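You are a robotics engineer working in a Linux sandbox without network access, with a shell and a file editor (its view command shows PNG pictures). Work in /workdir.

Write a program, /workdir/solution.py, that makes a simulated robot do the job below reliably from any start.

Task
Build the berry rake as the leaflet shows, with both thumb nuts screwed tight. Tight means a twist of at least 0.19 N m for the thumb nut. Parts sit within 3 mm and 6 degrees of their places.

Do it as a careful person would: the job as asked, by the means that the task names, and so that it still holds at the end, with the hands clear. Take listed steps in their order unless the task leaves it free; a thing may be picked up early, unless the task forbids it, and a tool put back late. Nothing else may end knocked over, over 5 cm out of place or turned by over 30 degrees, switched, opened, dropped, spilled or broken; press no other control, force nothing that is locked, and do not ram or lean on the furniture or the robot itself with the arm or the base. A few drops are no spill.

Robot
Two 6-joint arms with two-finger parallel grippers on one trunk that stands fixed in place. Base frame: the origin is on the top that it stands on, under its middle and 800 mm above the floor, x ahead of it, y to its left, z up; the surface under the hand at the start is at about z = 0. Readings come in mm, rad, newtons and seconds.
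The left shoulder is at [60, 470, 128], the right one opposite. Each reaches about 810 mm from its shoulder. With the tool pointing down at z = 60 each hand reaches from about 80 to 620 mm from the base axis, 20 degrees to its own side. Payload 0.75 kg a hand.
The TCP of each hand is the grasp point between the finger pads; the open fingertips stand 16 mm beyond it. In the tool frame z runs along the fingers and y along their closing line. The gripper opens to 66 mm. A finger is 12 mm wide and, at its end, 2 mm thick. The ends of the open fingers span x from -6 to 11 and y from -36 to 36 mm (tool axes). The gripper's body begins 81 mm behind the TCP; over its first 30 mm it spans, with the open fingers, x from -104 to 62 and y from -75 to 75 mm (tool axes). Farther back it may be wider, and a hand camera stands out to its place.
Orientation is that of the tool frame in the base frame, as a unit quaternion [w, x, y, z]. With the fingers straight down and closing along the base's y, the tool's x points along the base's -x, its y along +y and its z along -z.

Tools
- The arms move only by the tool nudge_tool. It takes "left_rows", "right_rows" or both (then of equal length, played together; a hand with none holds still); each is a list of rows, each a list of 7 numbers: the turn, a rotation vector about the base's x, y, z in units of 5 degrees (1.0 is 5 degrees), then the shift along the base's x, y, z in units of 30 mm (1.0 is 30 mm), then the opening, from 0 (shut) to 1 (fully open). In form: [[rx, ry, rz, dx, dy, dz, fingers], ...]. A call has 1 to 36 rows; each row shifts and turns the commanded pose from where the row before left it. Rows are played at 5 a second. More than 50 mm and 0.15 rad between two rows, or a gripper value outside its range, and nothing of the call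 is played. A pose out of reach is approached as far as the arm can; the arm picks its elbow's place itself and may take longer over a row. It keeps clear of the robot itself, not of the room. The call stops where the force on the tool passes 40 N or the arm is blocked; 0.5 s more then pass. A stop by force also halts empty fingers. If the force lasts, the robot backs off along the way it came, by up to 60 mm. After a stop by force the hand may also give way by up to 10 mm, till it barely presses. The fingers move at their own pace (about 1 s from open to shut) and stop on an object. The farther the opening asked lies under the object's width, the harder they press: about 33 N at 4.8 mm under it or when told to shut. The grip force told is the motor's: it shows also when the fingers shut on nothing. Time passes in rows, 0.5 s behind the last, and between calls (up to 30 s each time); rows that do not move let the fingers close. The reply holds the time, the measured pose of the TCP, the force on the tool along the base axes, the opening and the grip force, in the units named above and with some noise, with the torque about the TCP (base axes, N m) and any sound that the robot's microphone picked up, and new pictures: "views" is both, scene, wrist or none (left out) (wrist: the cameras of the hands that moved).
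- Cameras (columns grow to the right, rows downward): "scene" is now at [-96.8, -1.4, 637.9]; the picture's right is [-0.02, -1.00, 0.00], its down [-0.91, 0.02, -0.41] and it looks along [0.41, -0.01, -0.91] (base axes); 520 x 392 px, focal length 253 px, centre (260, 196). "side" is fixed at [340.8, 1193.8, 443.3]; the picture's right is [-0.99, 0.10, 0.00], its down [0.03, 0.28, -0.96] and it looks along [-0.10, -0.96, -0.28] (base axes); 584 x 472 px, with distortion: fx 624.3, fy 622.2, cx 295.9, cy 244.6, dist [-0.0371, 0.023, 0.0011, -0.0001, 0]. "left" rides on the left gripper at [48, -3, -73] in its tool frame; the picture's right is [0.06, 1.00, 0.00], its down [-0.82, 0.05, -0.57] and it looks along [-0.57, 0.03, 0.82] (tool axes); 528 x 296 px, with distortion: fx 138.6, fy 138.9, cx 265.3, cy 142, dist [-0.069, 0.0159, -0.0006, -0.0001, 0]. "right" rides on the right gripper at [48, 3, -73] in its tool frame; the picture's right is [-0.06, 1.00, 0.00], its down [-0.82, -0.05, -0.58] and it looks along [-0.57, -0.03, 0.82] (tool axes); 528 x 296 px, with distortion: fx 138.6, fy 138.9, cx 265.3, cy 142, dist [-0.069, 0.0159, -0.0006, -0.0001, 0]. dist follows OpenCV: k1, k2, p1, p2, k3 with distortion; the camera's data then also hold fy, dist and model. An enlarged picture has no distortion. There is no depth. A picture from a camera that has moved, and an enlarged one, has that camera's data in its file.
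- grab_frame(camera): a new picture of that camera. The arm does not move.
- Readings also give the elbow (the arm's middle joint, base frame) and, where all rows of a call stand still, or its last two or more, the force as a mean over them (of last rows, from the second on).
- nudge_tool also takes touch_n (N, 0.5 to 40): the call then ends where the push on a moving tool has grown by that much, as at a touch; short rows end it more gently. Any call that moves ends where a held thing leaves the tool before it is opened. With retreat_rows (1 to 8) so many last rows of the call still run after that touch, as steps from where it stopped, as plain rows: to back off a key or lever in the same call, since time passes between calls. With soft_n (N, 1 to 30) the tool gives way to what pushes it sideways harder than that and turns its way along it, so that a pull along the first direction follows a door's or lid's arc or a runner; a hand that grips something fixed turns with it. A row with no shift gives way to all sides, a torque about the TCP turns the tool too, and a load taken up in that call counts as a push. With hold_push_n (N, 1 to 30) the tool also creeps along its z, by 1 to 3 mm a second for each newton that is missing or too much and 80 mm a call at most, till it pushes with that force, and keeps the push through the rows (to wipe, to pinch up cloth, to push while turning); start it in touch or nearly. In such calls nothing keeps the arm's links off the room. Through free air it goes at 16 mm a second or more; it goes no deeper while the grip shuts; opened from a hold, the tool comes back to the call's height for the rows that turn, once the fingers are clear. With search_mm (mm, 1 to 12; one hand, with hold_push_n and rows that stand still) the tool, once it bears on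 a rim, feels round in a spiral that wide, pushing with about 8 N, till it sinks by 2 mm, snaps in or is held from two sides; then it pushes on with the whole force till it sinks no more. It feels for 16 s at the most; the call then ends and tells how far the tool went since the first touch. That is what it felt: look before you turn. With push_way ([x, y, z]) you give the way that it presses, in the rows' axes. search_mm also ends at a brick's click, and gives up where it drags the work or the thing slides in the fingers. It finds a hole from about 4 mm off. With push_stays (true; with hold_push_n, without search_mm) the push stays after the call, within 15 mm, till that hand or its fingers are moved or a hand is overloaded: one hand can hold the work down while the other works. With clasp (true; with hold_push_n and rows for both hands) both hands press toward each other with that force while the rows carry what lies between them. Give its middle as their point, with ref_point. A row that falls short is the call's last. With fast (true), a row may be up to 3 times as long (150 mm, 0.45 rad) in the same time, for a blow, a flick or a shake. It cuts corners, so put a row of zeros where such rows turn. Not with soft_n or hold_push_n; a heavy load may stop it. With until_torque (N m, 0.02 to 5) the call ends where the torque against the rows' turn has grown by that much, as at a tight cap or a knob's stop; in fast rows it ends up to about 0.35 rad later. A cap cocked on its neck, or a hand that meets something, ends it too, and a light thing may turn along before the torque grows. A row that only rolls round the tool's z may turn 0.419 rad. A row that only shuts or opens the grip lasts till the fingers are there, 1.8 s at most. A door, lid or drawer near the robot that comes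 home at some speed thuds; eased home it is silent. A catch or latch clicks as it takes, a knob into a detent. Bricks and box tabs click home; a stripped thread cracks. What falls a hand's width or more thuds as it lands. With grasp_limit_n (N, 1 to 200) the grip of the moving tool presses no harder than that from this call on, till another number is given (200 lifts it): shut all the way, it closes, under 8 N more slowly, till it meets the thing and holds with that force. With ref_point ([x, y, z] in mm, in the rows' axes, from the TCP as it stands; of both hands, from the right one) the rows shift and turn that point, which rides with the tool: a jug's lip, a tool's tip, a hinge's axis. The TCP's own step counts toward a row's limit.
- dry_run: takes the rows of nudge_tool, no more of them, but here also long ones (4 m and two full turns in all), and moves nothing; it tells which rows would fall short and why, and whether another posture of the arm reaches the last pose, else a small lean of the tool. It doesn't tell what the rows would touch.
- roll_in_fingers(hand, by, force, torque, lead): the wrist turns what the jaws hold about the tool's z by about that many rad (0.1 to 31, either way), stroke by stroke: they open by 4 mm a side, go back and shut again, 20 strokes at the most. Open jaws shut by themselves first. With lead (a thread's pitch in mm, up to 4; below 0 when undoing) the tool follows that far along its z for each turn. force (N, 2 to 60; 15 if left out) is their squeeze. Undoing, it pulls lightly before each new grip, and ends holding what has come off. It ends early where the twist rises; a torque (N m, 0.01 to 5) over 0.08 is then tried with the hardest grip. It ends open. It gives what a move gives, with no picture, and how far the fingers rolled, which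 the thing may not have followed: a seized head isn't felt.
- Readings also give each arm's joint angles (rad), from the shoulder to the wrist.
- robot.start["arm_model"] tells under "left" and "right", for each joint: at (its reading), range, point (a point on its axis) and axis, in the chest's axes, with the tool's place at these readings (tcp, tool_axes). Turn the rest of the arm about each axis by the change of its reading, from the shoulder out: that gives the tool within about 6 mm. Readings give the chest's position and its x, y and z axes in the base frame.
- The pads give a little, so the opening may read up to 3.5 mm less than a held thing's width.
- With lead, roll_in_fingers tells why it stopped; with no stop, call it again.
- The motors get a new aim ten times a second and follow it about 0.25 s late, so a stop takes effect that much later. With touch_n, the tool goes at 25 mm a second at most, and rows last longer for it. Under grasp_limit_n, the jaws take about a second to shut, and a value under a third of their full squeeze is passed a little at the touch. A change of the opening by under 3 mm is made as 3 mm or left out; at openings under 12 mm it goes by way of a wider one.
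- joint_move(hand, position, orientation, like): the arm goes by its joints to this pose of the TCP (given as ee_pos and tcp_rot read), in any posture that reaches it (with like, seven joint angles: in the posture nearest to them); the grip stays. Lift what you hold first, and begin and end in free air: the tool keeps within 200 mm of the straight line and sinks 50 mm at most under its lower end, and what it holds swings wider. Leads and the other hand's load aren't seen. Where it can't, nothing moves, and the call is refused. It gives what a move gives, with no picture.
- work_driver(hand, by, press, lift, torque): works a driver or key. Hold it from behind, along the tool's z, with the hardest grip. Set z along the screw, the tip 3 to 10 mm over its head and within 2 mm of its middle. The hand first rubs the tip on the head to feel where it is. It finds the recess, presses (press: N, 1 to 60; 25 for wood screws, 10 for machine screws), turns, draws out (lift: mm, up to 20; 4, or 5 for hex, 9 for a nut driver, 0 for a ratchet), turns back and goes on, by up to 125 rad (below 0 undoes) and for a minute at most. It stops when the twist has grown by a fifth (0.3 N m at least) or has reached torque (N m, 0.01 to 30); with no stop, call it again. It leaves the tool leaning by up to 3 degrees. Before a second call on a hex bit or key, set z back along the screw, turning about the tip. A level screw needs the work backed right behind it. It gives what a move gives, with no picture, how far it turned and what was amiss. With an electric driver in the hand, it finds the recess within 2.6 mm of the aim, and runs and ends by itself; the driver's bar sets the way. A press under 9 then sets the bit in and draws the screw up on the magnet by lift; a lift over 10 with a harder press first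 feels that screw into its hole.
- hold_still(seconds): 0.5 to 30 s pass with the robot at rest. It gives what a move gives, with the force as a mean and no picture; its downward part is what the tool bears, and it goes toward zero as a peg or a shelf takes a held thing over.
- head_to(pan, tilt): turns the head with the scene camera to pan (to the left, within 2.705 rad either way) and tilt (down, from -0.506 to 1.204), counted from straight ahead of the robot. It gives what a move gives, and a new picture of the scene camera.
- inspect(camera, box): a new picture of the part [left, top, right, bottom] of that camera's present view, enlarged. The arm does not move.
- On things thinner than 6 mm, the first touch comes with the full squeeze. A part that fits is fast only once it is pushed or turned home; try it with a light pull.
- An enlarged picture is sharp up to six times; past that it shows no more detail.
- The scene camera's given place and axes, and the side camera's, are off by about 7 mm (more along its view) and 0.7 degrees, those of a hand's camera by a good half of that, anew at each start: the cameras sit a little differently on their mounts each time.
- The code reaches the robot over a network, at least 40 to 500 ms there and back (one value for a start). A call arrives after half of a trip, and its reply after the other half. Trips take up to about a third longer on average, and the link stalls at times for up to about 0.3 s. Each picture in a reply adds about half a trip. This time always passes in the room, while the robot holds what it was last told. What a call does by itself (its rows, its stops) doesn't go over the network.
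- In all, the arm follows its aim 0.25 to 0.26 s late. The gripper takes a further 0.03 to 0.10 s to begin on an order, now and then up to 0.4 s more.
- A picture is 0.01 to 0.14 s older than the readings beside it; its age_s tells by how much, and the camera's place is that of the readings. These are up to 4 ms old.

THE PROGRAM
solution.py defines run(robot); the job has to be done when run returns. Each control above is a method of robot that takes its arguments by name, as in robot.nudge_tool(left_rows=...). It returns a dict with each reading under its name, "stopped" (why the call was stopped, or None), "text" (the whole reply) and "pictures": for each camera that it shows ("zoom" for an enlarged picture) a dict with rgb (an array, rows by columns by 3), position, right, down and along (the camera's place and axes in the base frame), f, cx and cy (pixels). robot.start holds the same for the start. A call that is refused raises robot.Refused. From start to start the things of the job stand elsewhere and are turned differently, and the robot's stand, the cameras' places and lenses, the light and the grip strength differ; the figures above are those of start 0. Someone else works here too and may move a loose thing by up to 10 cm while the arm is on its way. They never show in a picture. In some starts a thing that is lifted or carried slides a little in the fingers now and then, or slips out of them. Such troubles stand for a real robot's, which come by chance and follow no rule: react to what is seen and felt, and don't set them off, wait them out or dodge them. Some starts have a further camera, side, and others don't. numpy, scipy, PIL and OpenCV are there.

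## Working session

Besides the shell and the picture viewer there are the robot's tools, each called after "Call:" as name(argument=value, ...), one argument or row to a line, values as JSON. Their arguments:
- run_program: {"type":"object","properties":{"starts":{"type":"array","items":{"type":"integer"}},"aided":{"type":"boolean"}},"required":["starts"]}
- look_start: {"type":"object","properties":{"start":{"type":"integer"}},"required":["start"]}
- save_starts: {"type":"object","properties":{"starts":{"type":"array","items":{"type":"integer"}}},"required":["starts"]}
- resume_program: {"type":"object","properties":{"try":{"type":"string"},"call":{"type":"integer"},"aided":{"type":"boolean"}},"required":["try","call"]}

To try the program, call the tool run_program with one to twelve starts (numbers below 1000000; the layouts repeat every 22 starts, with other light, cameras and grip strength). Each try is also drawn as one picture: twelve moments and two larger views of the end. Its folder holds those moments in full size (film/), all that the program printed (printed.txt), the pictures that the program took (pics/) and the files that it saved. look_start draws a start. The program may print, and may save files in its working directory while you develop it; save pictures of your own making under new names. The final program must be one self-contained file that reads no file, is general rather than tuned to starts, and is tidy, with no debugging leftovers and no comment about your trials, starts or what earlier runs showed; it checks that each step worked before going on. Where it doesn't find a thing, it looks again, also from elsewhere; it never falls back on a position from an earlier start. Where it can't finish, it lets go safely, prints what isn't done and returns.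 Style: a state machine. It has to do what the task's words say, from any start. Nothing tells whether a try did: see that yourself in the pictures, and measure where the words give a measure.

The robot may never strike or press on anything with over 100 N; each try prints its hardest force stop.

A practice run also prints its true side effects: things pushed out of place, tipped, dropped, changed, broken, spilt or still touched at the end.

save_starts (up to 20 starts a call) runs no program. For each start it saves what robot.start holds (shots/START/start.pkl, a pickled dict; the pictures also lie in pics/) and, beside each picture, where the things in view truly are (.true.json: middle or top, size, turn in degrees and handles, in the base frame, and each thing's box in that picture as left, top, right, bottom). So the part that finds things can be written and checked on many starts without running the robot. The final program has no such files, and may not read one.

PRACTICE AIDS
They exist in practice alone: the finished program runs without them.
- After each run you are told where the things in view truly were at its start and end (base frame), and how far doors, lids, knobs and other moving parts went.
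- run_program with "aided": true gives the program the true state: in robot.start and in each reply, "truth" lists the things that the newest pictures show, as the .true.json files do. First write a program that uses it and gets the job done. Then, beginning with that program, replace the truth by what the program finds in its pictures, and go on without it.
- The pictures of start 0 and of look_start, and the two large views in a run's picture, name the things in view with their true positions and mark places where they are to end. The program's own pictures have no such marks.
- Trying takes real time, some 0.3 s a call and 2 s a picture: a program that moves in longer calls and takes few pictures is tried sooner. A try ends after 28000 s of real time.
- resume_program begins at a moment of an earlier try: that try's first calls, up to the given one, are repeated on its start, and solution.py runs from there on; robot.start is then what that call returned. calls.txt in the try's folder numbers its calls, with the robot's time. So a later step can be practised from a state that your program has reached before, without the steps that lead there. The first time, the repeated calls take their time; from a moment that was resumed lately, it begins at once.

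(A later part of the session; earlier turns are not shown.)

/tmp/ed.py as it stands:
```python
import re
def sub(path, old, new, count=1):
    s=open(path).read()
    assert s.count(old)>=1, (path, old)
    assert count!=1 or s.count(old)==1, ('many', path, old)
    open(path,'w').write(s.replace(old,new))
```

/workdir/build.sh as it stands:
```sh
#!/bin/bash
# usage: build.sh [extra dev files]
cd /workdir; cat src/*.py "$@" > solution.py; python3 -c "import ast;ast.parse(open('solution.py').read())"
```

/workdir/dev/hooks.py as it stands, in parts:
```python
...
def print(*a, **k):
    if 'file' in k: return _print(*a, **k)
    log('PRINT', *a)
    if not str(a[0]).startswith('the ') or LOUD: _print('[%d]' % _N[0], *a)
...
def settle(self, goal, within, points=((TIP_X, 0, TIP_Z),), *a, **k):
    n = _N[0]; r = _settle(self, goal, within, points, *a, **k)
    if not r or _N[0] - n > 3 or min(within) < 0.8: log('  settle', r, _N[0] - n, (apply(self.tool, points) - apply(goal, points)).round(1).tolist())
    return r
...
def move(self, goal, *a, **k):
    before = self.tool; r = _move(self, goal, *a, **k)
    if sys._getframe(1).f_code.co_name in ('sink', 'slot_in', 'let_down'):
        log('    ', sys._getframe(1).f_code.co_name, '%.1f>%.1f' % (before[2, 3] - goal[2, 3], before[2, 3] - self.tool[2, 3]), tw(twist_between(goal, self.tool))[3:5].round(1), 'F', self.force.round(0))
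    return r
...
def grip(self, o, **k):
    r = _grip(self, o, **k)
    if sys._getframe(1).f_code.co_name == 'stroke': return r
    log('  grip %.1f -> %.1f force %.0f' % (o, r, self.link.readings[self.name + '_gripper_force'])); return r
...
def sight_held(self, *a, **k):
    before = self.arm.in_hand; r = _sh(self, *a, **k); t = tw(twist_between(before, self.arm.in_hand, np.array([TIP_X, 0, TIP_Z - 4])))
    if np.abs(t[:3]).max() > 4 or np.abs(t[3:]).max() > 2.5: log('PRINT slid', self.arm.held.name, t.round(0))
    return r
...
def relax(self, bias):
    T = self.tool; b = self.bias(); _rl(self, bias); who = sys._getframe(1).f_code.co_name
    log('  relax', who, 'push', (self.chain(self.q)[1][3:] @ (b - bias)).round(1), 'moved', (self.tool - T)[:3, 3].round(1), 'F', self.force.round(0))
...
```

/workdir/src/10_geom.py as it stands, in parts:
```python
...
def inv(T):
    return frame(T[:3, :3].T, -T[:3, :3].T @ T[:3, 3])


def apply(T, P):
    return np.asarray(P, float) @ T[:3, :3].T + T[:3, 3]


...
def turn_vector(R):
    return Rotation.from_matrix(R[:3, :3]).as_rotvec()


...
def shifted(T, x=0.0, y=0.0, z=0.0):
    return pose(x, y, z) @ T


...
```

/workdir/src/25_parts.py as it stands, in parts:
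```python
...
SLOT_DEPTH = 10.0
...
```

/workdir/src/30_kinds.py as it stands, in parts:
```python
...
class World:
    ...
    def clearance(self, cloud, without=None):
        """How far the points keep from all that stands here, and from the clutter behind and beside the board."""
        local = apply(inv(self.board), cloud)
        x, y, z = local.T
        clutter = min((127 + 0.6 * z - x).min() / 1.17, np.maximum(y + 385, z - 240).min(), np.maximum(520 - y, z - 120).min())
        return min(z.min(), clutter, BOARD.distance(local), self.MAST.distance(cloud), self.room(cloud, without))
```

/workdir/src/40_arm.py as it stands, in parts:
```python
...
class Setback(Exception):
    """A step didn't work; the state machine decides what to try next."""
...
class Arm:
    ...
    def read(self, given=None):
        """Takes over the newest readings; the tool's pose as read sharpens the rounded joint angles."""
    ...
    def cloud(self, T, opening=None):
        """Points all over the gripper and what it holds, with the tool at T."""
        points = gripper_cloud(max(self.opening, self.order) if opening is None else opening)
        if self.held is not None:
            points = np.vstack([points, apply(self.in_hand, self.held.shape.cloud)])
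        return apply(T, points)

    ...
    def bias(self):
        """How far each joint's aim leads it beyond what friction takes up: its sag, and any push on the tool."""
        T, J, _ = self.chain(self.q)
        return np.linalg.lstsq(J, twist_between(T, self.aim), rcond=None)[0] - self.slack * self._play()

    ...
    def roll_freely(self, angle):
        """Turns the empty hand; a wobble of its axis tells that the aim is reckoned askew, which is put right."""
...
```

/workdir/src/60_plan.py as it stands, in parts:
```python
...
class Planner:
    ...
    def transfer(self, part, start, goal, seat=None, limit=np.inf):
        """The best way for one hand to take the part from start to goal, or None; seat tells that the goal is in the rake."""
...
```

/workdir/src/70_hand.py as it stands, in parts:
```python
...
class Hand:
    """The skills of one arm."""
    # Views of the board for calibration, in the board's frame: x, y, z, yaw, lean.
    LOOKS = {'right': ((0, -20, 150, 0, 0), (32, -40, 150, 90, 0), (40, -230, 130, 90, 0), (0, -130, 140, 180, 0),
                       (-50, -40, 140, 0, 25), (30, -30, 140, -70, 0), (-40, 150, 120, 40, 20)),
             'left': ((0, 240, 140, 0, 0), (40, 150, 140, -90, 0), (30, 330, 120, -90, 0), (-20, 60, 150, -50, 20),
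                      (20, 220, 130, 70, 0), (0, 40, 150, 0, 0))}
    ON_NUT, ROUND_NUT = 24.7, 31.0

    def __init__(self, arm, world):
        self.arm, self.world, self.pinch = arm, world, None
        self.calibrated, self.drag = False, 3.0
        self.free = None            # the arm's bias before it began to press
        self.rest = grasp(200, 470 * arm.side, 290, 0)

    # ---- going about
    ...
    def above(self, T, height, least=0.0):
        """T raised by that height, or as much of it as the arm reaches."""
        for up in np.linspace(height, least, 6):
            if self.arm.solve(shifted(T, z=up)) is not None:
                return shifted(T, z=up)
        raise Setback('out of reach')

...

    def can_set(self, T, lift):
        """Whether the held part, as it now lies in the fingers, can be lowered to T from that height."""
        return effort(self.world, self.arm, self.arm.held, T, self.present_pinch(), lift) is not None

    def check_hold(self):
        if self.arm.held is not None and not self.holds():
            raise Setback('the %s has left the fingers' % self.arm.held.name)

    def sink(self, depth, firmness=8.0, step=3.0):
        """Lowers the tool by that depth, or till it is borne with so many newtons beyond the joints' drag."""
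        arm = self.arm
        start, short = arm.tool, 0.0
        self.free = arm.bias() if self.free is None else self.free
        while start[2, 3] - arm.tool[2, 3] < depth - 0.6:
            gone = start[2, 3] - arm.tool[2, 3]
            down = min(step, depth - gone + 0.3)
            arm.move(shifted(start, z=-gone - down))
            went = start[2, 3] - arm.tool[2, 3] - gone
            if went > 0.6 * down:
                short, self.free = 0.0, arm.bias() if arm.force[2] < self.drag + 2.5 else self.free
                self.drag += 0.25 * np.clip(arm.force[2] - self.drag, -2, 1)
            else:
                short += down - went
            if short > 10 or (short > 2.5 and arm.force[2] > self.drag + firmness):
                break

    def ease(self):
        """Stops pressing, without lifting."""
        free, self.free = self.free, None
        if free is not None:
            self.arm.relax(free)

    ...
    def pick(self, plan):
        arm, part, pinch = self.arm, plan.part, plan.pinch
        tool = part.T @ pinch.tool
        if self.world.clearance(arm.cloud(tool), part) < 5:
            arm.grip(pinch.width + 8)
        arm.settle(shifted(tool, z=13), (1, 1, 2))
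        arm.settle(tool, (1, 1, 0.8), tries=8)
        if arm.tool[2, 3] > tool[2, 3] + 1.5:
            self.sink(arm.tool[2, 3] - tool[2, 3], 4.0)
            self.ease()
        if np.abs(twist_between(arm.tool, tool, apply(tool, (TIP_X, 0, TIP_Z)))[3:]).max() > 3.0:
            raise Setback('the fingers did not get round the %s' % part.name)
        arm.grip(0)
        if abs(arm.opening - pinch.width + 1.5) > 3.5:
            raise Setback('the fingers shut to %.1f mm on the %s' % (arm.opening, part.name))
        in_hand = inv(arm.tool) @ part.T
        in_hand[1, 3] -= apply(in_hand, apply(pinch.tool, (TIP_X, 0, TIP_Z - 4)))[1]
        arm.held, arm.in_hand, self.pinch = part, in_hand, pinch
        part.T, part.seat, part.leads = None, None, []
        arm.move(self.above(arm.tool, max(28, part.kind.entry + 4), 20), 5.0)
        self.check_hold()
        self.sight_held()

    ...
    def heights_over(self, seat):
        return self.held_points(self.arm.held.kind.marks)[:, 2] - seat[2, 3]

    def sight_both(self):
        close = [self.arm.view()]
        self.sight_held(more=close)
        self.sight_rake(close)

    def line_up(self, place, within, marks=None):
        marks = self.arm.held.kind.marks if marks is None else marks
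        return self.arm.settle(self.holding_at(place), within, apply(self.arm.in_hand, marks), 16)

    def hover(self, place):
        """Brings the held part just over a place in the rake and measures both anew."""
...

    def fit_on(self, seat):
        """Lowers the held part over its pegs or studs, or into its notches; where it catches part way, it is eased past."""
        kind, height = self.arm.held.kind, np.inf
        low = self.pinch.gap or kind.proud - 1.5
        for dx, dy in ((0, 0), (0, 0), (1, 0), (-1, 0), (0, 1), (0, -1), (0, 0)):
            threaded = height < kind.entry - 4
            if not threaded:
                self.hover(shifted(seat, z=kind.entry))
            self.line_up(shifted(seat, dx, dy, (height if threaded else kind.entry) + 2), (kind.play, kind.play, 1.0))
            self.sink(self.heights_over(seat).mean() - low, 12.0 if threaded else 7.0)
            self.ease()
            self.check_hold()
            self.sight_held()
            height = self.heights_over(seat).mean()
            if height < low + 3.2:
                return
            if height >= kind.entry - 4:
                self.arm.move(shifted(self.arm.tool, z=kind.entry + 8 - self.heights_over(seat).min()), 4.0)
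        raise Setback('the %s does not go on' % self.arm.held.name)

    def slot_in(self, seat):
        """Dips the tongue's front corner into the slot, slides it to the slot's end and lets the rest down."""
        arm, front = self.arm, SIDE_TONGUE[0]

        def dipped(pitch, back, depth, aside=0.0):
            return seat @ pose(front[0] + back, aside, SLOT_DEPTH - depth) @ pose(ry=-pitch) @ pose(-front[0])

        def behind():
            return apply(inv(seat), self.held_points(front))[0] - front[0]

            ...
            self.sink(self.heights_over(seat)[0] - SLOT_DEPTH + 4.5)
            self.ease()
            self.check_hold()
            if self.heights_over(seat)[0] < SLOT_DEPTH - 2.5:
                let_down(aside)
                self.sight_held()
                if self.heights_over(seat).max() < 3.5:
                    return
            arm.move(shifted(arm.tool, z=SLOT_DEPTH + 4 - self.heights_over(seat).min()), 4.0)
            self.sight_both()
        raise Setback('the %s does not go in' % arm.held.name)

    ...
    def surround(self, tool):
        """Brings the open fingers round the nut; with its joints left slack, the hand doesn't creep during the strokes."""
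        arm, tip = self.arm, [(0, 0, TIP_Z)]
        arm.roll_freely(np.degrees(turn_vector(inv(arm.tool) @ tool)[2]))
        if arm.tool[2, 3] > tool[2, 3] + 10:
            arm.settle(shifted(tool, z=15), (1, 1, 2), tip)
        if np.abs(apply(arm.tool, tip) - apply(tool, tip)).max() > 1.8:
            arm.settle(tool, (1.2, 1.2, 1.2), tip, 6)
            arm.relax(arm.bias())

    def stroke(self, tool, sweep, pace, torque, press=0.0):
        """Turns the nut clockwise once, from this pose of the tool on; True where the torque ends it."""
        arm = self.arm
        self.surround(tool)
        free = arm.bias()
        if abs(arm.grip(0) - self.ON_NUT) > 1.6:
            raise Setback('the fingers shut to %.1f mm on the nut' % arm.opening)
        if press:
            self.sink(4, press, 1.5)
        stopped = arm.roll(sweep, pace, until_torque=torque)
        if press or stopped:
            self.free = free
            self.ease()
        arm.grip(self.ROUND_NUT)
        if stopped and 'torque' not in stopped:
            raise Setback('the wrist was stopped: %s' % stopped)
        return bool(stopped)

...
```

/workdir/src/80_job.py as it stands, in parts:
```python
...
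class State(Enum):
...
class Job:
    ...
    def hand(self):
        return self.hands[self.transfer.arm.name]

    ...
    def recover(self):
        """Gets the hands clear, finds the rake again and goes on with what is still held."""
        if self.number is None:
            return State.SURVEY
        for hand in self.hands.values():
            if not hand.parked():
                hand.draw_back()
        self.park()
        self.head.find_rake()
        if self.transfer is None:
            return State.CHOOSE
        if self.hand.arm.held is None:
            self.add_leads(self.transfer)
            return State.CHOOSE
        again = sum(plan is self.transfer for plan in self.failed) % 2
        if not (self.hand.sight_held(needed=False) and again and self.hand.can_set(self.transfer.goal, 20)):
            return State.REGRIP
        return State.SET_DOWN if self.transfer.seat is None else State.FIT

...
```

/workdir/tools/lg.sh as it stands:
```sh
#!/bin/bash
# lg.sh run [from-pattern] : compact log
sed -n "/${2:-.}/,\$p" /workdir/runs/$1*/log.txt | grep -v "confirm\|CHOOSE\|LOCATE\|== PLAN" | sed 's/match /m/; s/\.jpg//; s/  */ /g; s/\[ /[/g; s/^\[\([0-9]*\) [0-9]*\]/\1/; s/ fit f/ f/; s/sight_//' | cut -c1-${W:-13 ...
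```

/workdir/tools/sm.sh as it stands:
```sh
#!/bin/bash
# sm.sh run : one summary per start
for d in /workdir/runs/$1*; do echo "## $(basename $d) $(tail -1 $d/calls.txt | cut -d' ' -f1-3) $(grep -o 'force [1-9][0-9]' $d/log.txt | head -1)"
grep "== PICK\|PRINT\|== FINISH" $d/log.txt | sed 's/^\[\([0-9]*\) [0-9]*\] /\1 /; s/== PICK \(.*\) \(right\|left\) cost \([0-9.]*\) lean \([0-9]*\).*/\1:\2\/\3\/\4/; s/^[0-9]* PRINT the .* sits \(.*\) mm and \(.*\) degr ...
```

```bash
cd /workdir; echo 58; W=170 tools/lg.sh 025_start58 "^.794" | grep -v " f[0-9]" | head -60; echo 47; W=170 tools/lg.sh 025_start47 "^.855" | grep -v " f[0-9]" | head -60
```

```text
58
794 body [326.2 -55.7 13. ] yaw -1.2 tilt 0.1
794 off second nut [0.23 -0.09 0.06 0.42 -0.27 0.63] [71, 75]
794 PRINT the second nut sits 0.8 mm and 0.3 degrees off its place
794 == SCREW 
798 body [326.2 -55.7 13. ] yaw -1.2 tilt 0.1
798 nut in tool [-0.9 -1.1 42.8] h 5.0 yaw 30 [71, 75] [11, 15]
802 relax surround push [0. 0. 0.] moved [-0.5 0.6 -3.8] F [3. -5. -1.]
808 relax surround push [0. 0. 0.] moved [0.1 -0.4 -0. ] F [4. -5. 0.]
822 relax surround push [0. 0. 0.] moved [-0.4 1.1 0. ] F [-3. 6. -4.]
831 body [326.2 -56.2 13. ] yaw -1.7 tilt 0.1
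831 nut in tool [0.6 0.5 14.1] h 4.5 yaw 3 [72, 79] [12, 19]
857 body [326.2 -57. 13. ] yaw -2.1 tilt 0.1
857 nut in tool [0.1 -0.4 15.4] h 3.5 yaw 5 [71, 80] [11, 20]
861 relax surround push [0. 0. 0.] moved [-0.2 0.1 0.8] F [-3. 6. -3.]
870 settle True 5 [[-0.5, 1.2, -0.6]]
871 relax surround push [0. 0. 0.] moved [0.5 -0.7 0.1] F [4. -5. 1.]
879 relax surround push [0. 0. 0.] moved [0. 0. 0.] F [4. -6. 1.]
885 relax surround push [0. 0. 0.] moved [-0.4 0.7 1. ] F [-5. 8. -3.]
893 settle True 4 [[0.5, -0.3, -0.5]]
894 relax surround push [0. 0. 0.] moved [-0.7 1.2 0.1] F [-4. 8. -4.]
903 body [326.1 -56.8 13. ] yaw -2.4 tilt 0.2
903 nut in tool [0.4 0.8 16.3] h 2.4 yaw 6 [71, 81] [11, 21]
911 relax surround push [0. 0. 0.] moved [-0.4 0.3 0.8] F [1. -4. 1.]
918 relax surround push [0. 0. 0.] moved [0.1 -0.5 0.2] F [2. -3. 0.]
935 body [327.1 -56.4 13.1] yaw -3.7 tilt 0.2
935 nut in tool [-0.7 0.6 14.6] h 1.6 yaw 10 [72, 85] [12, 25]
947 relax surround push [0. 0. 0.] moved [0.2 -0.8 -0.1] F [2. -1. -0.]
957 relax surround push [0. 0. 0.] moved [-0.2 0.6 1.3] F [-7. 10. -4.]
966 settle True 5 [[-0.5, 0.3, 0.6]]
967 relax surround push [0. 0. 0.] moved [0.4 -0.8 -0.2] F [5. -8. 2.]
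972 body [327.3 -56.7 13. ] yaw -4.4 tilt 0.1
972 nut in tool [-1.1 2.5 15.4] h 0.8 yaw 16 [71, 88] [11, 28]
979 relax surround push [0. 0. 0.] moved [-0. 0.1 2.6] F [-6. 11. -4.]
988 settle True 5 [[-0.1, 0.1, 1.0]]
989 relax surround push [0. 0. 0.] moved [0.5 -0.6 -0.3] F [1. -3. 1.]
995 STOPPED nudge_tool stopped in row 7 (left hand): the torque grew by the amount asked; the commanded pose is now the measured one
995 roll 60 went -33 {'until_torque': 0.08} M -0.18 F [4. -4.8 0.3] open 24.9 z 117.7 True
996 relax ease push [0.1 3.1 -7.9] moved [0.6 -1.2 -0.1] F [8. -11. 2.]
999 body [328.1 -57.9 13. ] yaw -5.0 tilt 0.1
999 nut in tool [3.4 -0.7 14.6] h 0.0 yaw 13 [72, -122] [12, 28]
1005 relax settle push [0.2 1.2 -9.4] moved [0. 0.9 -0.1] F [2. -2. -3.]
1005 settle False 5 [[-0.4, 0.1, 1.0]]
1006 relax surround push [0. 0. 0.] moved [0. 0. 0.] F [2. -2. -3.]
1008 sink 1.5>-0.0 [0.1 -0. ] F [9. -12. 4.]
1009 sink 1.5>0.1 [0.1 -0.1] F [9. -12. 6.]
1010 sink 1.5>0.1 [0.1 -0.2] F [2. -3. 3.]
1011 sink 1.5>-0.0 [-0.1 0. ] F [-8. 14. -0.]
1012 sink 1.5>-0.1 [-0.1 0. ] F [-8. 13. 0.]
1013 sink 1.5>-0.0 [-0.2 0. ] F [-8. 13. 0.]
1014 sink 1.5>-0.0 [-0.2 0.1] F [8. -13. 4.]
1015 roll 30 went -29 {'until_torque': 0.22} M 0.22 F [2.6 -5.3 -0.2] open 24.2 z 119.0 False
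1016 relax ease push [-0.8 -0.1 -9.1] moved [0.1 0.1 -0.2] F [0. 1. 1.]
1019 PRINT screw: the rake does not show where it stood
1019 == RECOVER 
1025 body [312.8 -50. 13. ] yaw -24.7 tilt 0.0
1025 == SCREW 
1029 body [312.7 -50. 12.9] yaw -24.9 tilt 0.1
1029 nut in tool [0. -0.5 50.1] h 0.6 yaw 5 [72, -130] [12, 20]
1034 settle True 4 [[-0.0, 0.9, 2.0]]
1041 settle False 7 [[0.9, 1.7, 1.0]]
47
855 body [329.5 -45.9 13. ] yaw -5.9 tilt 0.0
855 off second nut [0.29 -0.02 -0.03 0.13 0.06 0.72] [98, 15]
855 PRINT the second nut sits 0.7 mm and 0.3 degrees off its place
855 == SCREW 
860 body [329.2 -45.7 13. ] yaw -5.9 tilt 0.1
860 nut in tool [0.4 -1.2 41.9] h 5.0 yaw 0 [98, 15] [8, 15]
867 relax surround push [0. 0. 0.] moved [-1.1 0.6 0.5] F [0. -2. -1.]
874 relax surround push [0. 0. 0.] moved [0. 0.2 -1.5] F [7. -11. 3.]
882 settle True 4 [[-0.9, -0.6, -1.1]]
883 relax surround push [0. 0. 0.] moved [-0.2 0.7 0.1] F [-2. 3. -2.]
900 body [330. -41.1 13. ] yaw -8.5 tilt 0.1
900 nut in tool [2.7 -0.2 13.3] h 4.5 yaw 4 [98, 19] [8, 19]
906 settle True 5 [[1.1, -1.2, 1.2]]
907 relax surround push [0. 0. 0.] moved [-1.2 0.2 -3.3] F [7. -12. 2.]
917 settle False 6 [[-0.6, 1.0, -1.7]]
918 relax surround push [0. 0. 0.] moved [0. -0.5 0. ] F [4. -6. 0.]
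939 body [329.5 -37.1 13.1] yaw -10.1 tilt 0.2
939 nut in tool [1.7 -1. 13.4] h 3.9 yaw 13 [98, 28] [8, 28]
948 settle True 4 [[-0.6, 0.8, -1.1]]
949 relax surround push [0. 0. 0.] moved [-0.3 -0.5 -0.1] F [6. -9. 0.]
957 settle True 4 [[0.5, -0.7, -0.3]]
958 relax surround push [0. 0. 0.] moved [-1.1 0. 0. ] F [1. -1. -1.]
968 relax surround push [0. 0. 0.] moved [0.4 -0.4 -1.5] F [9. -14. 3.]
977 settle True 5 [[-0.9, 0.5, -1.2]]
978 relax surround push [0. 0. 0.] moved [0.4 0.5 0.1] F [2. -4. -1.]
983 body [329.4 -32.6 13. ] yaw -12.1 tilt 0.1
983 nut in tool [3. -0.4 13.5] h 3.0 yaw 19 [98, 33] [8, 3]
987 relax surround push [0. 0. 0.] moved [-0.2 0.3 -0. ] F [6. -10. 2.]
993 relax surround push [0. 0. 0.] moved [0.8 -1. -0. ] F [5. -7. 2.]
1014 body [328.3 -31.4 13.1] yaw -12.1 tilt 0.1
1014 nut in tool [1.3 -1.3 13.6] h 2.0 yaw 24 [98, 39] [8, 9]
1017 relax surround push [0. 0. 0.] moved [-0.5 0.7 -0.2] F [-3. 6. -2.]
1042 body [328.5 -30.5 13. ] yaw -13.1 tilt 0.0
1042 nut in tool [1.6 -1.2 14.7] h 1.1 yaw 1 [99, 46] [9, 16]
1061 STOPPED nudge_tool stopped in row 9 (left hand): the torque grew by the amount asked; the commanded pose is now the measured one
1061 roll 60 went -45 {'until_torque': 0.08} M -0.21 F [4.2 -5. 1. ] open 24.2 z 118.3 True
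1062 relax ease push [2.6 -1.8 -10.6] moved [-1. 1.2 -0.4] F [11. -14. 0.]
1065 wide rake 0.53 [0.11 0.21 -9.48 -6.08 9.25 0.04]
1065 body [322.2 -21.3 13.1] yaw -22.6 tilt 0.1
1065 nut in tool [1. 0.8 16.3] h 0.2 yaw 26 [99, 131] [9, 11]
1069 relax settle push [-0.1 2.7 -9.5] moved [-0.8 -0.1 -0.1] F [2. -2. -3.]
1069 settle False 3 [[0.8, -1.7, 3.8]]
1070 relax surround push [0. 0. 0.] moved [0. 0. 0.] F [2. -1. -3.]
1072 sink 1.5>-0.0 [0. -0.] F [1. -0. 0.]
1073 sink 1.5>0.0 [-0.1 -0. ] F [-3. 4. -0.]
1074 sink 1.5>0.0 [-0.2 0.4] F [-9. 13. -2.]
1075 sink 1.5>-0.0 [0. 0.] F [2. -2. 2.]
1076 sink 1.5>-0.0 [0. -0.] F [2. -1. 5.]
1077 sink 1.5>0.0 [0.2 0.1] F [0. -1. 5.]
1078 sink 1.5>0.0 [0.4 0. ] F [-2. 1. 7.]
1079 STOPPED nudge_tool stopped in row 5 (left hand): the torque grew by the amount asked; the commanded pose is now the measured one
1079 roll 30 went -13 {'until_torque': 0.22} M -0.3 F [4.6 -6.5 5.1] open 24.2 z 121.5 True
1080 relax ease push [0.5 2.2 -7.4] moved [0.2 -0.5 -0.1] F [8. -11. 4.]
1083 body [322.9 -22.1 13. ] yaw -23.2 tilt 0.1
1083 nut in tool [3.2 -0.7 18.1] h 0.2 yaw 16 [98, 119] [8, 29]
1088 relax surround push [0. 0. 0.] moved [-0.2 0.3 -0.1] F [-1. 1. -1.]
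1090 sink 1.5>-0.1 [0.1 0. ] F [6. -10. 8.]
1091 sink 1.5>0.1 [0.2 -0.1] F [6. -9. 8.]
1092 sink 1.5>0.0 [0.2 -0.1] F [-4. 4. 2.]
1093 sink 1.5>0.0 [0.2 -0.1] F [-2. 2. 5.]
```

```bash
cd /workdir; cp solution.py old/solution_025.py; cat > solution.py <<'EOF'
import numpy as np
def run(robot):
    def go(d, n, f=0.0):
        r = robot.nudge_tool(right_rows=[[0,0,0,*(np.array(d)/30/n).tolist(),f]]*n+[[0,0,0,0,0,0,f]])
        print(r['right_ee_pos'], r['stopped']); return r
    r = robot.start
    p = np.array(r['right_ee_pos'])
    r = go(np.array([285,-150,232])-p, 4)
    r = go([0,0,-150], 8)
    r = go([0,0,44-r['right_ee_pos'][2]], 6)
    r = go([0,130,0], 20)
    r = go([0,-20,0], 3)
    r = go([0,0,180], 8)
EOF
```

```text
(no output)
```

Call:
run_program(
  starts=[0],
  aided=true,
)

```text
start 0: the program ran to its end; ended at 14 s after 6 calls; force stops 0; side effects: none; picture: runs/026_start0/film.png
truly, at the start (base frame, mm): steel comb middle [224.0, 170.0, 20.0], turned -94.0 degrees; red side middle [383.0, 185.0, 41.0], turned -90.0 degrees; red side middle [328.0, 185.0, 41.0], turned -90.0 degrees; blue gate middle [223.0, -205.0, 30.0], turned -90.0 degrees; top board middle [363.0, -227.0, 28.0], turned -90.0 degrees; rake handle middle [346.0, -355.0, 42.0], turned 0.0 degrees; thumb nut middle [233.0, -68.0, 21.0], turned 179.0 degrees; thumb nut middle [264.0, 350.0, 8.0], turned -109.0 degrees; rake body middle [330.0, -55.0, 62.0], turned -90.0 degrees; rake parts board middle [298.0, -55.0, 15.0], turned -90.0 degrees; berry rake leaflet middle [525.0, -155.0, 133.0], turned -90.0 degrees; pouch top middle [519.0, 343.0, 127.0]; mycorrhizae pouch middle [459.0, 378.0, 54.0], turned -121.0 degrees; worm castings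 sack middle [643.0, 229.0, 106.0], turned -125.0 degrees; small spray bottle middle [270.0, -485.0, 112.0], turned 110.0 degrees; sack top middle [704.0, 205.0, 332.0]
truly, at the end (base frame, mm): steel comb middle [224.0, 170.0, 20.0], turned -94.0 degrees; red side middle [383.0, 187.0, 41.0], turned -89.0 degrees; red side middle [328.0, 199.0, 41.0], turned -89.0 degrees; blue gate middle [223.0, -205.0, 30.0], turned -90.0 degrees; top board middle [363.0, -227.0, 28.0], turned -90.0 degrees; rake handle middle [346.0, -355.0, 42.0], turned 0.0 degrees; thumb nut middle [233.0, -68.0, 21.0], turned 179.0 degrees; thumb nut middle [264.0, 350.0, 8.0], turned -109.0 degrees; rake parts board middle [298.0, -55.0, 15.0], turned -90.0 degrees; rake body middle [361.0, 23.0, 62.0], turned -112.0 degrees; pouch top middle [519.0, 343.0, 127.0]; berry rake leaflet middle [526.0, -155.0, 133.0], turned -90.0 degrees; mycorrhizae pouch middle [459.0, 378.0, 54.0], turned -121.0 degrees; worm castings sack middle [643.0, 229.0, 106.0], turned -125.0 degrees; sack top middle [704.0, 205.0, 332.0]; ball of twine middle [333.0, 534.0, 35.0], turned -90.0 degrees
[288.2, -149.7, 231.1] None
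[286.3, -151.3, 88.6] None
[285.7, -152.8, 44.7] None
[285.5, -30.6, 39.5] None
[282.3, -43.0, 30.5] None
[282.8, -39.6, 218.5] None
```

```bash
cd /workdir; grep -n "== PICK handle" runs/025_start53/log.txt; W=150 tools/lg.sh 025_start53 "== PICK handle" | awk '/== PICK first|== PICK second/{exit} {print}' | grep -v "^[0-9]* body" | head -120
```

```text
252:[371 425] == PICK handle right cost 0.0 lean 0 yaw 89 ->[ 328.82 -207.27   88.81]
371 == PICK handle right cost 0.0 lean 0 yaw 89 ->[328.82 -207.27 88.81]
374 f087_part m0.71 n 210 [0.26 0.07 0.05 0.36 0.33 -0.81]
377 f088_part m0.73 n 210 [0.16 0.03 -0.09 -0.06 0.2 0.16]
382 settle True 4 [[0.9, 0.0, -0.1]]
383 grip 0.0 -> 20.8 force 33
385 f089_held m0.73 n 198 [0.03 -0.5 0.06 0.05 0.23 -0.16]
385 == FIT 
390 f090_held m0.67 n 441 [0.03 0.04 0.04 -0.06 -0.01 0.11]
391 f091_rake m0.59 n 512 [-0.14 0.03 -0.05 -0.45 0.09 0. ]
396 f092_held m0.68 n 198 [0.1 -0.2 -0.05 0.06 -0.01 -0.14]
398 settle True 2 [[-0.1, 0.2, -0.2], [-0.4, 0.2, -0.5]]
399 sink 3.0>1.8 [1. 0.1] F [2. 2. 3.]
400 sink 3.0>2.4 [0.2 0.4] F [1. -0. 3.]
401 sink 3.0>3.0 [1. -0.3] F [2. 0. 3.]
402 sink 3.0>3.0 [0.2 -0.4] F [2. 1. 3.]
403 sink 3.0>3.7 [0.1 0.1] F [2. 1. 2.]
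404 sink 3.0>2.7 [0. -0.9] F [2. 2. 2.]
405 sink 3.0>2.1 [-0.2 -0.6] F [2. 1. 3.]
406 sink 3.0>1.5 [-0.2 -0.6] F [2. 0. 8.]
407 sink 3.0>0.8 [-0.3 -0.7] F [3. -0. 10.]
408 relax ease push [0.1 1.6 -3.7] moved [-0.1 -0.2 -0.2] F [2. 1. 2.]
409 f093_held m0.67 n 189 [1.59 0.21 -0.04 -0.07 0.04 0.55]
412 settle True 3 [[-0.3, 0.2, -0.7], [0.0, 0.2, -0.9]]
413 sink 3.0>0.2 [0.8 0.6] F [2. -0. 6.]
414 sink 3.0>0.1 [1.2 0.6] F [2. 0. 11.]
415 sink 3.0>-0.1 [1.1 0.5] F [0. -1. 11.]
416 sink 3.0>-0.0 [1.1 0.5] F [-1. -1. 13.]
417 relax ease push [-3.8 -2.2 -10.5] moved [-0.3 -0.1 0.1] F [-4. -6. -3.]
418 f094_held m0.64 n 190 [-0.24 0.53 0.11 0.07 -0.02 -0.1 ]
422 settle True 4 [[-0.3, 0.2, 0.3], [-0.3, 0.2, -0.3]]
423 sink 3.0>2.2 [0.7 0.6] F [1. 3. 6.]
424 sink 3.0>0.1 [0.8 0.5] F [3. 4. 8.]
425 sink 3.0>-0.0 [0.8 0.7] F [-0. -1. 10.]
426 sink 3.0>-0.0 [1. 0.6] F [2. 2. 12.]
427 sink 3.0>-0.0 [0.6 0.6] F [1. 2. 13.]
428 relax ease push [-3.5 -3.2 -11.3] moved [-0.3 -0.2 -0. ] F [-4. -3. -3.]
429 f095_held m0.66 n 187 [-0.05 0.21 -0.11 -0.05 -0.05 0.08]
431 settle True 2 [[0.0, -0.4, 0.3], [-0.3, -0.4, 0.3]]
432 sink 3.0>1.9 [0.3 1.4] F [0. -0. 3.]
433 sink 3.0>0.6 [0.5 1.8] F [2. 3. 7.]
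434 sink 3.0>-0.0 [0.6 1.7] F [2. 4. 10.]
435 sink 3.0>0.1 [0.3 1.5] F [-1. 2. 10.]
436 sink 3.0>0.0 [0.3 1.4] F [3. 4. 14.]
437 relax ease push [-2.4 -5.8 -10.5] moved [-0.3 -1.1 0. ] F [-2. -3. -1.]
438 f096_held m0.65 n 190 [-0.31 -0.08 -0.08 0. 0.01 0.06]
440 settle True 2 [[0.5, 0.2, -0.5], [0.4, 0.2, -0.4]]
441 sink 3.0>1.4 [0.8 0.8] F [1. -0. 4.]
442 sink 3.0>0.2 [0.8 0.9] F [0. 2. 6.]
443 sink 3.0>0.0 [0.9 0.9] F [3. 2. 13.]
444 sink 3.0>0.0 [0.9 0.9] F [0. -1. 12.]
445 relax ease push [-3.3 -3.1 -9. ] moved [0. -0.1 -0. ] F [-2. -1. 2.]
446 f097_held m0.67 n 185 [-0.56 0.49 -0. -0.04 0.01 0.01]
450 settle True 4 [[0.2, 0.1, -0.2], [0.3, 0.1, -0.2]]
451 sink 3.0>1.9 [-0. -0.2] F [1. 3. 3.]
452 sink 3.0>0.1 [0.1 -0.1] F [2. 3. 11.]
453 sink 3.0>0.0 [0.1 -0.1] F [2. 3. 12.]
454 sink 3.0>-0.1 [0.3 -0.1] F [2. 1. 15.]
455 relax ease push [-0.5 0.2 -8.9] moved [-0.3 -0.2 -0. ] F [0. -1. -2.]
456 f098_held m0.65 n 189 [-0.02 0.43 0.17 -0.1 -0.01 0.25]
462 settle True 6 [[-0.3, 0.1, -0.5], [-0.5, 0.1, -0.4]]
463 sink 3.0>0.5 [0.6 0.4] F [1. 0. 1.]
464 sink 3.0>1.2 [0.9 0.4] F [2. 1. 6.]
465 sink 3.0>0.1 [0.9 0.4] F [2. 1. 11.]
466 sink 3.0>-0.1 [0.9 0.5] F [1. -0. 12.]
467 relax ease push [-3. -2. -9.] moved [-0. 0. -0.1] F [-2. -3. -1.]
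468 f099_held m0.64 n 188 [-0.29 0.02 -0.13 0.05 -0.07 -0.01]
468 PRINT fit: the handle does not go on
468 == RECOVER 
473 f100_near m0.52 n 571 [-0.02 -0.22 0.05 -0.5 -0.33 -0.25]
474 f101_held m0.72 n 193 [-3.2 0.28 0.21 0.03 -0.07 -1.73]
474 == FIT 
478 f102_held m0.68 n 443 [-3.76 0.1 0.11 0. 0.11 -1.59]
479 f103_rake m0.58 n 522 [-0.06 0.01 -0.03 -0.13 0.27 0.18]
483 f104_held m0.69 n 205 [-0.02 -0.2 0.02 -0.01 0.04 -0.1 ]
485 settle True 2 [[0.2, -0.3, 0.9], [0.1, -0.3, 0.9]]
486 sink 3.0>2.5 [0.5 0. ] F [1. 1. 2.]
487 sink 3.0>2.4 [0.3 -0.1] F [-1. 1. 2.]
488 sink 3.0>2.6 [1. -0.8] F [1. 2. 3.]
489 sink 3.0>4.2 [0.4 -0.5] F [1. 1. 2.]
490 sink 3.0>2.9 [-0.2 -0.2] F [2. 0. 2.]
491 sink 3.0>2.8 [-0.4 -0.5] F [2. 1. 2.]
492 sink 3.0>3.4 [-0.2 0.3] F [-1. -0. 2.]
493 sink 3.0>3.3 [-0. 0.9] F [2. 1. 3.]
494 sink 2.7>1.2 [0.1 0.7] F [2. 3. 9.]
495 sink 1.5>0.0 [0.2 0.8] F [2. 2. 10.]
496 relax ease push [-0.5 -1.2 -2.9] moved [-0.1 0. 0.1] F [2. 2. 0.]
497 f105_held m0.69 n 197 [-0.06 0.62 -0.03 -0.01 -0.04 0.18]
498 grip 29.8 -> 29.8 force 0
499 == VERIFY 
501 f106_rake m0.60 n 654 [0.14 -0.14 0.04 -0.38 -0.12 0.29]
501 f107_part m0.70 n 245 [0.05 0.19 -0.06 -0.86 0.61 0.03]
501 off handle [0.05 0.19 -0.06 -0.86 0.61 0.04] []
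501 PRINT the handle sits 1.1 mm and 0.2 degrees off its place
```

```bash
cd /workdir; tools/sm.sh 025_start57; tools/sm.sh 025_start52;  W=150 tools/lg.sh 025_start57 "== PICK near side" | grep -v "^[0-9]* body" | head -90
```

```text
## 025_start57 1135 1375.0 s force 27
76 comb:R/0.1/0 (1.0,0.6) 120 near side:R/2.2/15 (0.4,0.2) 169 far side:R/3.1/15 188 !!slid far side [ -0. -11.   0.  -1.  -0.   1.] 195 !!slid far side [  0. -13.  -0.  -1.  -0.   2.] 312 !!fit: the far side does not go in 323 !!fit: the far side cannot be put in as it lies in the fingers 351 !!slid far side [-0. 19.  0.  0.  0. -2.] (0.2,0.6) 423 gate:R (0.9,0.3) 462 top:R/3.8/0 (0.8,0.4) 504 handle:R (0.6,0.3) 557 nut:R/5.5/0 (0.6,0.2) 815 TIGHT-0.3 818 nut:L/6.7/0 821 !!pick: the nut is not where it was 829 nut:L/6.4/0 857 nut:R/3.9/0 (0.7,0.2) 1103 TIGHT0.3 1132 == FINISH  1135 !!the rake is built and both nuts are tight 
## 025_start52 1180 1778.8 s force 33
87 comb:R/5.8/0 90 !!pick: the comb is not where it was 121 !!plan: no grip serves for the comb 156 comb:R/0.2/0 (0.5,0.5) 208 near side:R/4.2/15 351 !!slid near side [ 0.  6. -0. -0.  0. -1.] (1.4,0.6) 411 far side:L/3.8/30 (0.4,0.6) 477 gate:R/0.6/0 (1.4,0.6) 524 top:R/3.8/0 (0.3,0.2) 568 handle:R 585 !!slid handle [ 8. -1.  0. -0. -0.  6.] (1.1,0.8) 629 nut:L/6.5/0 658 nut:R/4.7/0 (0.8,0.1) 890 TIGHT0.2 894 nut:L/6.5/0 924 nut:R/3.7/0 (1.0,0.2) 1159 TIGHT0.8 1177 == FINISH  1180 !!the rake is built and both nuts are tight 
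120 == PICK near side right cost 2.2 lean 15 yaw -90 ->[295.52 -263.24 23.09]
123 f038_part m0.75 n 134 [0.19 0.14 0.11 -0.07 -0.31 0.19]
126 f039_part m0.76 n 147 [-0.02 0.05 -0.02 0.3 -0.07 -0.06]
129 grip 0.0 -> 7.0 force 27
131 f040_held m0.75 n 140 [-0.8 -0.02 -0.19 -0.11 -0.13 0.14]
131 == FIT 
136 f041_held m0.63 n 230 [-0.11 0.15 -0.05 1.21 -0.13 -1.48]
137 f042_rake m0.65 n 1012 [0.03 0.1 -0.16 -0.12 -0.57 0.01]
143 f043_held m0.62 n 230 [-0.03 -0.68 0.02 0.59 0.01 -1.15]
144 f044_rake m0.66 n 939 [0.09 0.16 0.09 -0.06 -0.05 -0.07]
147 settle True 3 [[-0.7, -0.3, 0.4], [-0.7, -0.3, 0.6]]
148 sink 3.0>3.2 [-0.5 -0.3] F [1. 0. 2.]
149 sink 3.0>3.8 [-0.2 -0. ] F [2. 0. 2.]
150 relax ease push [0. 0. 0.] moved [-1. -0.2 0.2] F [-2. -2. -1.]
151 let_down -0.3>0.1 [0.4 -0.2] F [1. 1. -3.]
152 let_down -0.5>-1.0 [1.9 0.2] F [7. 2. -0.]
153 let_down 0.9>-0.5 [-0.4 0.9] F [-3. -3. 1.]
154 let_down 1.8>0.5 [0.5 0.6] F [-3. -2. 4.]
155 let_down 2.0>0.7 [0. 1.] F [-2. -2. 2.]
156 sink 3.0>5.8 [0.2 -1. ] F [1. -0. 2.]
157 sink 1.6>1.9 [0. -0.8] F [1. -1. 3.]
158 relax ease push [0. 0. 0.] moved [-0.5 -0.2 -0.1] F [-1. -3. -1.]
159 f045_held m0.68 n 144 [-0.06 -0.79 -0.46 -0.06 0.04 -0.04]
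160 grip 20.0 -> 20.4 force 0
161 == VERIFY 
163 f046_rake m0.62 n 895 [-0.08 0.16 -1.13 -2.64 -0.36 0.02]
163 f047_part m0.69 n 142 [-0.04 0.18 0.1 -0.19 0.06 -0.38]
163 off near side [-0.04 0.18 0.1 -0.19 0.06 -0.38] []
163 PRINT the near side sits 0.4 mm and 0.2 degrees off its place
169 == PICK far side right cost 3.1 lean 15 yaw -90 ->[293.36 -132.38 22.93]
172 f051_part m0.75 n 135 [0.1 0.1 0.07 0.31 -0.61 0.1 ]
176 f052_part m0.75 n 148 [0.08 -0.24 0.07 -0.06 0.34 -0.02]
181 grip 0.0 -> 7.0 force 27
183 f053_held m0.71 n 141 [0.43 -0.1 -0.29 -0.02 0.14 0.56]
183 == FIT 
188 f054_held m0.61 n 251 [0.02 -7.9 -0.3 0.73 -0.12 -2.71]
188 wide held 0.67 [0.03 -3.34 0.13 -0.36 0.03 1.37]
188 f055_held m0.67 n 256 [0.02 -0.02 0.01 -0.02 0. 0.04]
188 PRINT slid far side [-0. -11. 0. -1. -0. 1.]
189 f056_rake m0.56 n 961 [0.05 0.34 0.05 0.05 -0.18 0.01]
195 f057_held m0.60 n 257 [0.04 -9.98 0.22 -0.02 -0.1 -2.39]
195 wide held 0.71 [-0.02 -2.63 0.15 0.15 -0.01 0.12]
195 f058_held m0.71 n 245 [-0.02 -0. -0.01 -0. 0. 0. ]
195 PRINT slid far side [0. -13. -0. -1. -0. 2.]
196 f059_rake m0.59 n 822 [0.01 0.36 0.04 -0.14 -0.21 -0. ]
200 settle True 4 [[1.3, 0.2, -0.2], [1.3, 0.2, -0.1]]
201 sink 3.0>-0.1 [-0.1 0. ] F [4. 4. 12.]
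202 relax ease push [0.5 -0.2 -2.2] moved [-0.2 0.2 0.1] F [3. 4. 5.]
203 slot_in -2.4>-0.2 [-0.2 -0.9] F [5. 4. -2.]
205 f060_held m0.73 n 242 [0.06 -0.83 0.43 0.07 0.05 1.85]
206 f061_rake m0.65 n 763 [0.1 0.45 -1.26 2.53 1.52 -0.38]
211 relax settle push [3.8 1.4 -9.3] moved [-0. -0.2 0.2] F [-3. -0. 2.]
211 settle False 5 [[-0.8, 0.4, 2.8], [-0.8, 0.5, 2.8]]
212 sink 3.0>-0.1 [-0.1 -0.1] F [4. 4. 10.]
213 sink 3.0>-0.0 [0. -0.1] F [1. 2. 15.]
214 relax ease push [0.2 0.4 -4.8] moved [-0. 0.1 0. ] F [0. 2. 4.]
215 slot_in 0.4>0.0 [0. -0.] F [-4. -2. 2.]
217 f062_held m0.73 n 244 [-0.14 -0.03 0.03 -0. 0.02 0.12]
218 f063_rake m0.65 n 758 [0.12 0.51 -0.47 1.41 0.94 -0.32]
223 relax settle push [1.1 1.2 -10. ] moved [-0. 0. 0.] F [4. 5. 6.]
223 settle False 5 [[-0.3, -0.1, 2.4], [-0.3, -0.0, 2.5]]
224 sink 3.0>0.0 [0.1 0. ] F [0. 1. 9.]
225 sink 3.0>0.0 [0.2 0. ] F [0. 2. 13.]
226 relax ease push [-0. 0.1 -4.7] moved [-0. 0. 0.] F [-0. 2. 5.]
227 slot_in -0.1>0.0 [-0. 0.] F [-0. 2. 3.]
229 f064_held m0.72 n 242 [-0.09 0.06 -0.13 -0. -0. 0.02]
230 f065_rake m0.65 n 758 [0.11 0.51 -0.38 2.06 1.52 -0.3 ]
235 relax settle push [5.8 -2.3 -6.8] moved [-0.1 -0.1 0.1] F [-3. -1. 1.]
235 settle False 5 [[-0.6, 1.9, 2.4], [-0.6, 1.8, 2.5]]
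236 sink 3.0>-0.0 [-0. -0.1] F [-0. 1. 9.]
237 sink 3.0>0.1 [0.1 0. ] F [3. 4. 13.]
238 relax ease push [-0.1 0.2 -4.8] moved [-0. 0.1 -0.2] F [5. 4. 5.]
239 slot_in -0.4>0.0 [0. 0.] F [5. 4. 4.]
241 f066_held m0.73 n 242 [-0.06 -0.04 -0.07 0. -0.01 -0.06]
242 f067_rake m0.63 n 788 [0.08 0.48 -0.32 1.47 1.35 -0.31]
247 relax settle push [3.2 -1.6 -8.8] moved [-0.1 -0.1 0.1] F [1. 2. 5.]
247 settle False 5 [[-1.0, 0.7, 2.6], [-1.0, 0.8, 2.6]]
248 sink 3.0>0.1 [-0. 0.] F [4. 4. 10.]
249 sink 3.0>0.0 [-0. 0.] F [3. 3. 14.]
250 relax ease push [0.1 0.2 -4.6] moved [-0. -0.6 -0.1] F [-4. -2. -0.]
251 slot_in -0.2>0.0 [-0.1 -0. ] F [-4. -2. 0.]
253 f068_held m0.72 n 244 [0.03 -0.01 0.12 -0.03 0.02 0.03]
254 f069_rake m0.63 n 759 [0.11 0.51 -0.31 2.03 1.21 -0.5 ]
259 relax settle push [0.2 0. -9.7] moved [-0. 0.1 0.1] F [4. 5. 3.]
259 settle False 5 [[0.2, 1.0, 2.6], [0.2, 0.9, 2.7]]
260 sink 3.0>-0.1 [-0. -0.] F [-1. 0. 6.]
261 sink 3.0>0.0 [-0. -0.] F [-1. -1. 10.]
262 sink 3.0>0.2 [0.2 0.1] F [-4. -3. 14.]
263 relax ease push [-0. 0.1 -7.4] moved [0.1 0.2 0. ] F [-1. -0. 2.]
264 slot_in -0.1>0.0 [0. 0.] F [-0. -0. 2.]
```

```bash
cd /workdir; cp -r src old/src_025
cat > /tmp/e1.py <<'EOF'
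import sys; sys.path.insert(0,'/tmp')
from ed import sub
H='src/70_hand.py'
sub(H,"ON_NUT, ROUND_NUT = 24.7, 31.0","ON_NUT, ROUND_NUT = 24.7, 34.0")
sub(H,'''    def sink(self, depth, firmness=8.0, step=3.0):
        """Lowers the tool by that depth, or till it is borne with so many newtons beyond the joints' drag."""
''','''    def sink(self, depth, firmness=8.0, step=3.0, overrun=10.0):
        """Lowers the tool by that depth, or till it is borne with so many newtons beyond the joints' drag.

        The aim goes no farther than the overrun beyond a tool that has stopped.
        """
''')
sub(H,"if short > 10 or (short","if short > overrun or (short")
sub(H,'''        if self.world.clearance(arm.cloud(tool), part) < 5:
            arm.grip(pinch.width + 8)
''','''        wide, narrow = (self.world.clearance(arm.cloud(tool, opening), part) for opening in (arm.order, pinch.width + 8))
        if wide < min(5, narrow - 1):
            arm.grip(pinch.width + 8)
''')
sub(H,'''    def can_set(self, T, lift):''','''    def askew(self):
        """Whether the held part has turned far between the pads."""
        return np.linalg.norm(turn_vector(self.arm.in_hand @ self.pinch.tool)) > np.radians(10)

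    def can_set(self, T, lift):''')
a=open(H).read()
i=a.index("    def fit_on(self, seat):"); j=a.index("    def slot_in(self, seat):")
a=a[:i]+'''    def fit_on(self, seat):
        """Lowers the held part over its pegs or studs, or into its notches; where it catches part way, it is eased past."""
        arm, kind = self.arm, self.arm.held.kind
        low = self.pinch.gap or kind.proud - 1.5
        for dx, dy in ((0, 0), (0, 0), (-0.8, 0), (0.8, 0), (0, 0.8), (0, -0.8)):
            self.hover(shifted(seat, z=kind.entry))
            start = kind.entry + 2
            for firmness in (7.0, 12.0, 12.0):
                self.line_up(shifted(seat, dx, dy, start), (kind.play, kind.play, 1.0))
                self.sink(self.heights_over(seat).mean() - low, firmness)
                self.ease()
                self.check_hold()
                self.sight_held()
                height = self.heights_over(seat).mean()
                if height < low + 3.2:
                    return
                if height >= kind.entry - 4:
                    break
                start = height + 4
            self.lift_out(seat)
        raise Setback('the %s does not go on' % arm.held.name)

    def lift_out(self, seat):
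        """Draws the held part straight up, clear of what it was to go on."""
        short = self.arm.held.kind.entry + 6 - self.heights_over(seat).min()
        self.arm.move(self.above(self.arm.tool, max(short, 6), 3), 4.0)
        self.check_hold()

'''+a[j:]
open(H,'w').write(a)
sub(H,'''            arm.move(shifted(arm.tool, z=SLOT_DEPTH + 4 - self.heights_over(seat).min()), 4.0)
            self.sight_both()
''','''            self.lift_out(seat)
            self.sight_both()
            if self.askew():
                break
''')
sub(H,'''        arm.roll_freely(np.degrees(turn_vector(inv(arm.tool) @ tool)[2]))
        if arm.tool[2, 3] > tool[2, 3] + 10:
            arm.settle(shifted(tool, z=15), (1, 1, 2), tip)
        if np.abs(apply(arm.tool, tip) - apply(tool, tip)).max() > 1.8:
            arm.settle(tool, (1.2, 1.2, 1.2), tip, 6)
            arm.relax(arm.bias())
''','''
        def miss():
            return np.abs(apply(arm.tool, tip) - apply(tool, tip)).max()

        arm.roll_freely(np.degrees(turn_vector(inv(arm.tool) @ tool)[2]))
        if arm.tool[2, 3] > tool[2, 3] + 8:
            arm.settle(shifted(tool, z=14), (1, 1, 2), tip)
            self.sink(arm.tool[2, 3] - tool[2, 3] - 1, 5.0)
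            self.ease()
        if miss() > 1.8:
            arm.settle(tool, (1.2, 1.2, 1.2), tip, 6)
            arm.relax(arm.bias())
        if miss() > 5:
            raise Setback('the fingers did not get round the nut')
''')
sub(H,"self.sink(4, press, 1.5)","self.sink(4, press, 2.0, 2.5 * press)")
J='src/80_job.py'
sub(J,'''        again = sum(plan is self.transfer for plan in self.failed) % 2
        if not (self.hand.sight_held(needed=False) and again and self.hand.can_set(self.transfer.goal, 20)):
            return State.REGRIP
''','''        hand, again = self.hand, sum(plan is self.transfer for plan in self.failed) % 2
        if not (hand.sight_held(needed=False) and again and not hand.askew() and hand.can_set(self.transfer.goal, 20)):
            return State.REGRIP
''')
EOF
python3 /tmp/e1.py; ./build.sh dev/hooks.py; python3 dev/t_plan.py 2>&1 | tail -5; cat dev/off.py
```

```text
import glob,os,pickle,time
for f in sorted(glob.glob('/workdir/src/*.py')): exec(open(f).read())
os.makedirs('/tmp/off',exist_ok=True); os.chdir('/tmp/off')
exec(open('/workdir/dev/hooks.py').read())
print=_print
def offline(path):
    class R: start=pickle.load(open(path,'rb'))['start']; Refused=Exception
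    job,st=restore(R,path)
    for k,h in job.hands.items(): h.arm.q=pickle.load(open(path,'rb'))['hands'][k].get('q',h.arm.solve(h.rest)); h.arm.tool=h.arm.true_tool(h.arm.q)
    return job
import json
exec(open('/workdir/dev/dv.py').read().split('\n',3)[3])
def zooms(run):
    d=glob.glob('/workdir/runs/'+run)[0]
    calls=[l.split() for l in open(d+'/calls.txt')]
    ins=[int(c[0]) for c in calls if c[3]=='inspect']
    zs=sorted(glob.glob(d+'/pics/*_zoom.png'),key=lambda f:int(f.split('/')[-1].split('_')[0]))
    return dict(zip(ins,zs))
def handview(arm,path):
    p=load(path); T=camera_pose(p)@inv(arm.given_mount)
    q=arm.solve(T); q=arm.q if q is None else q
    for _ in range(10):
        C,J,_=arm.chain(q); q=q+np.linalg.lstsq(J,twist_between(C,T),rcond=None)[0]
    arm.q=q; arm.tool=arm.true_tool(q)
    return View(p,arm.tool@arm.mount())
```

```bash
cd /workdir; python3 - <<'EOF'
import sys; sys.path.insert(0,'/tmp')
from ed import sub
sub('src/70_hand.py',"if miss() > 5:","if miss() > 6.5:")
EOF
./build.sh dev/hooks.py; python3 -m pyflakes solution.py 2>&1 | head
```

```text
python3.13: No module named pyflakes
```

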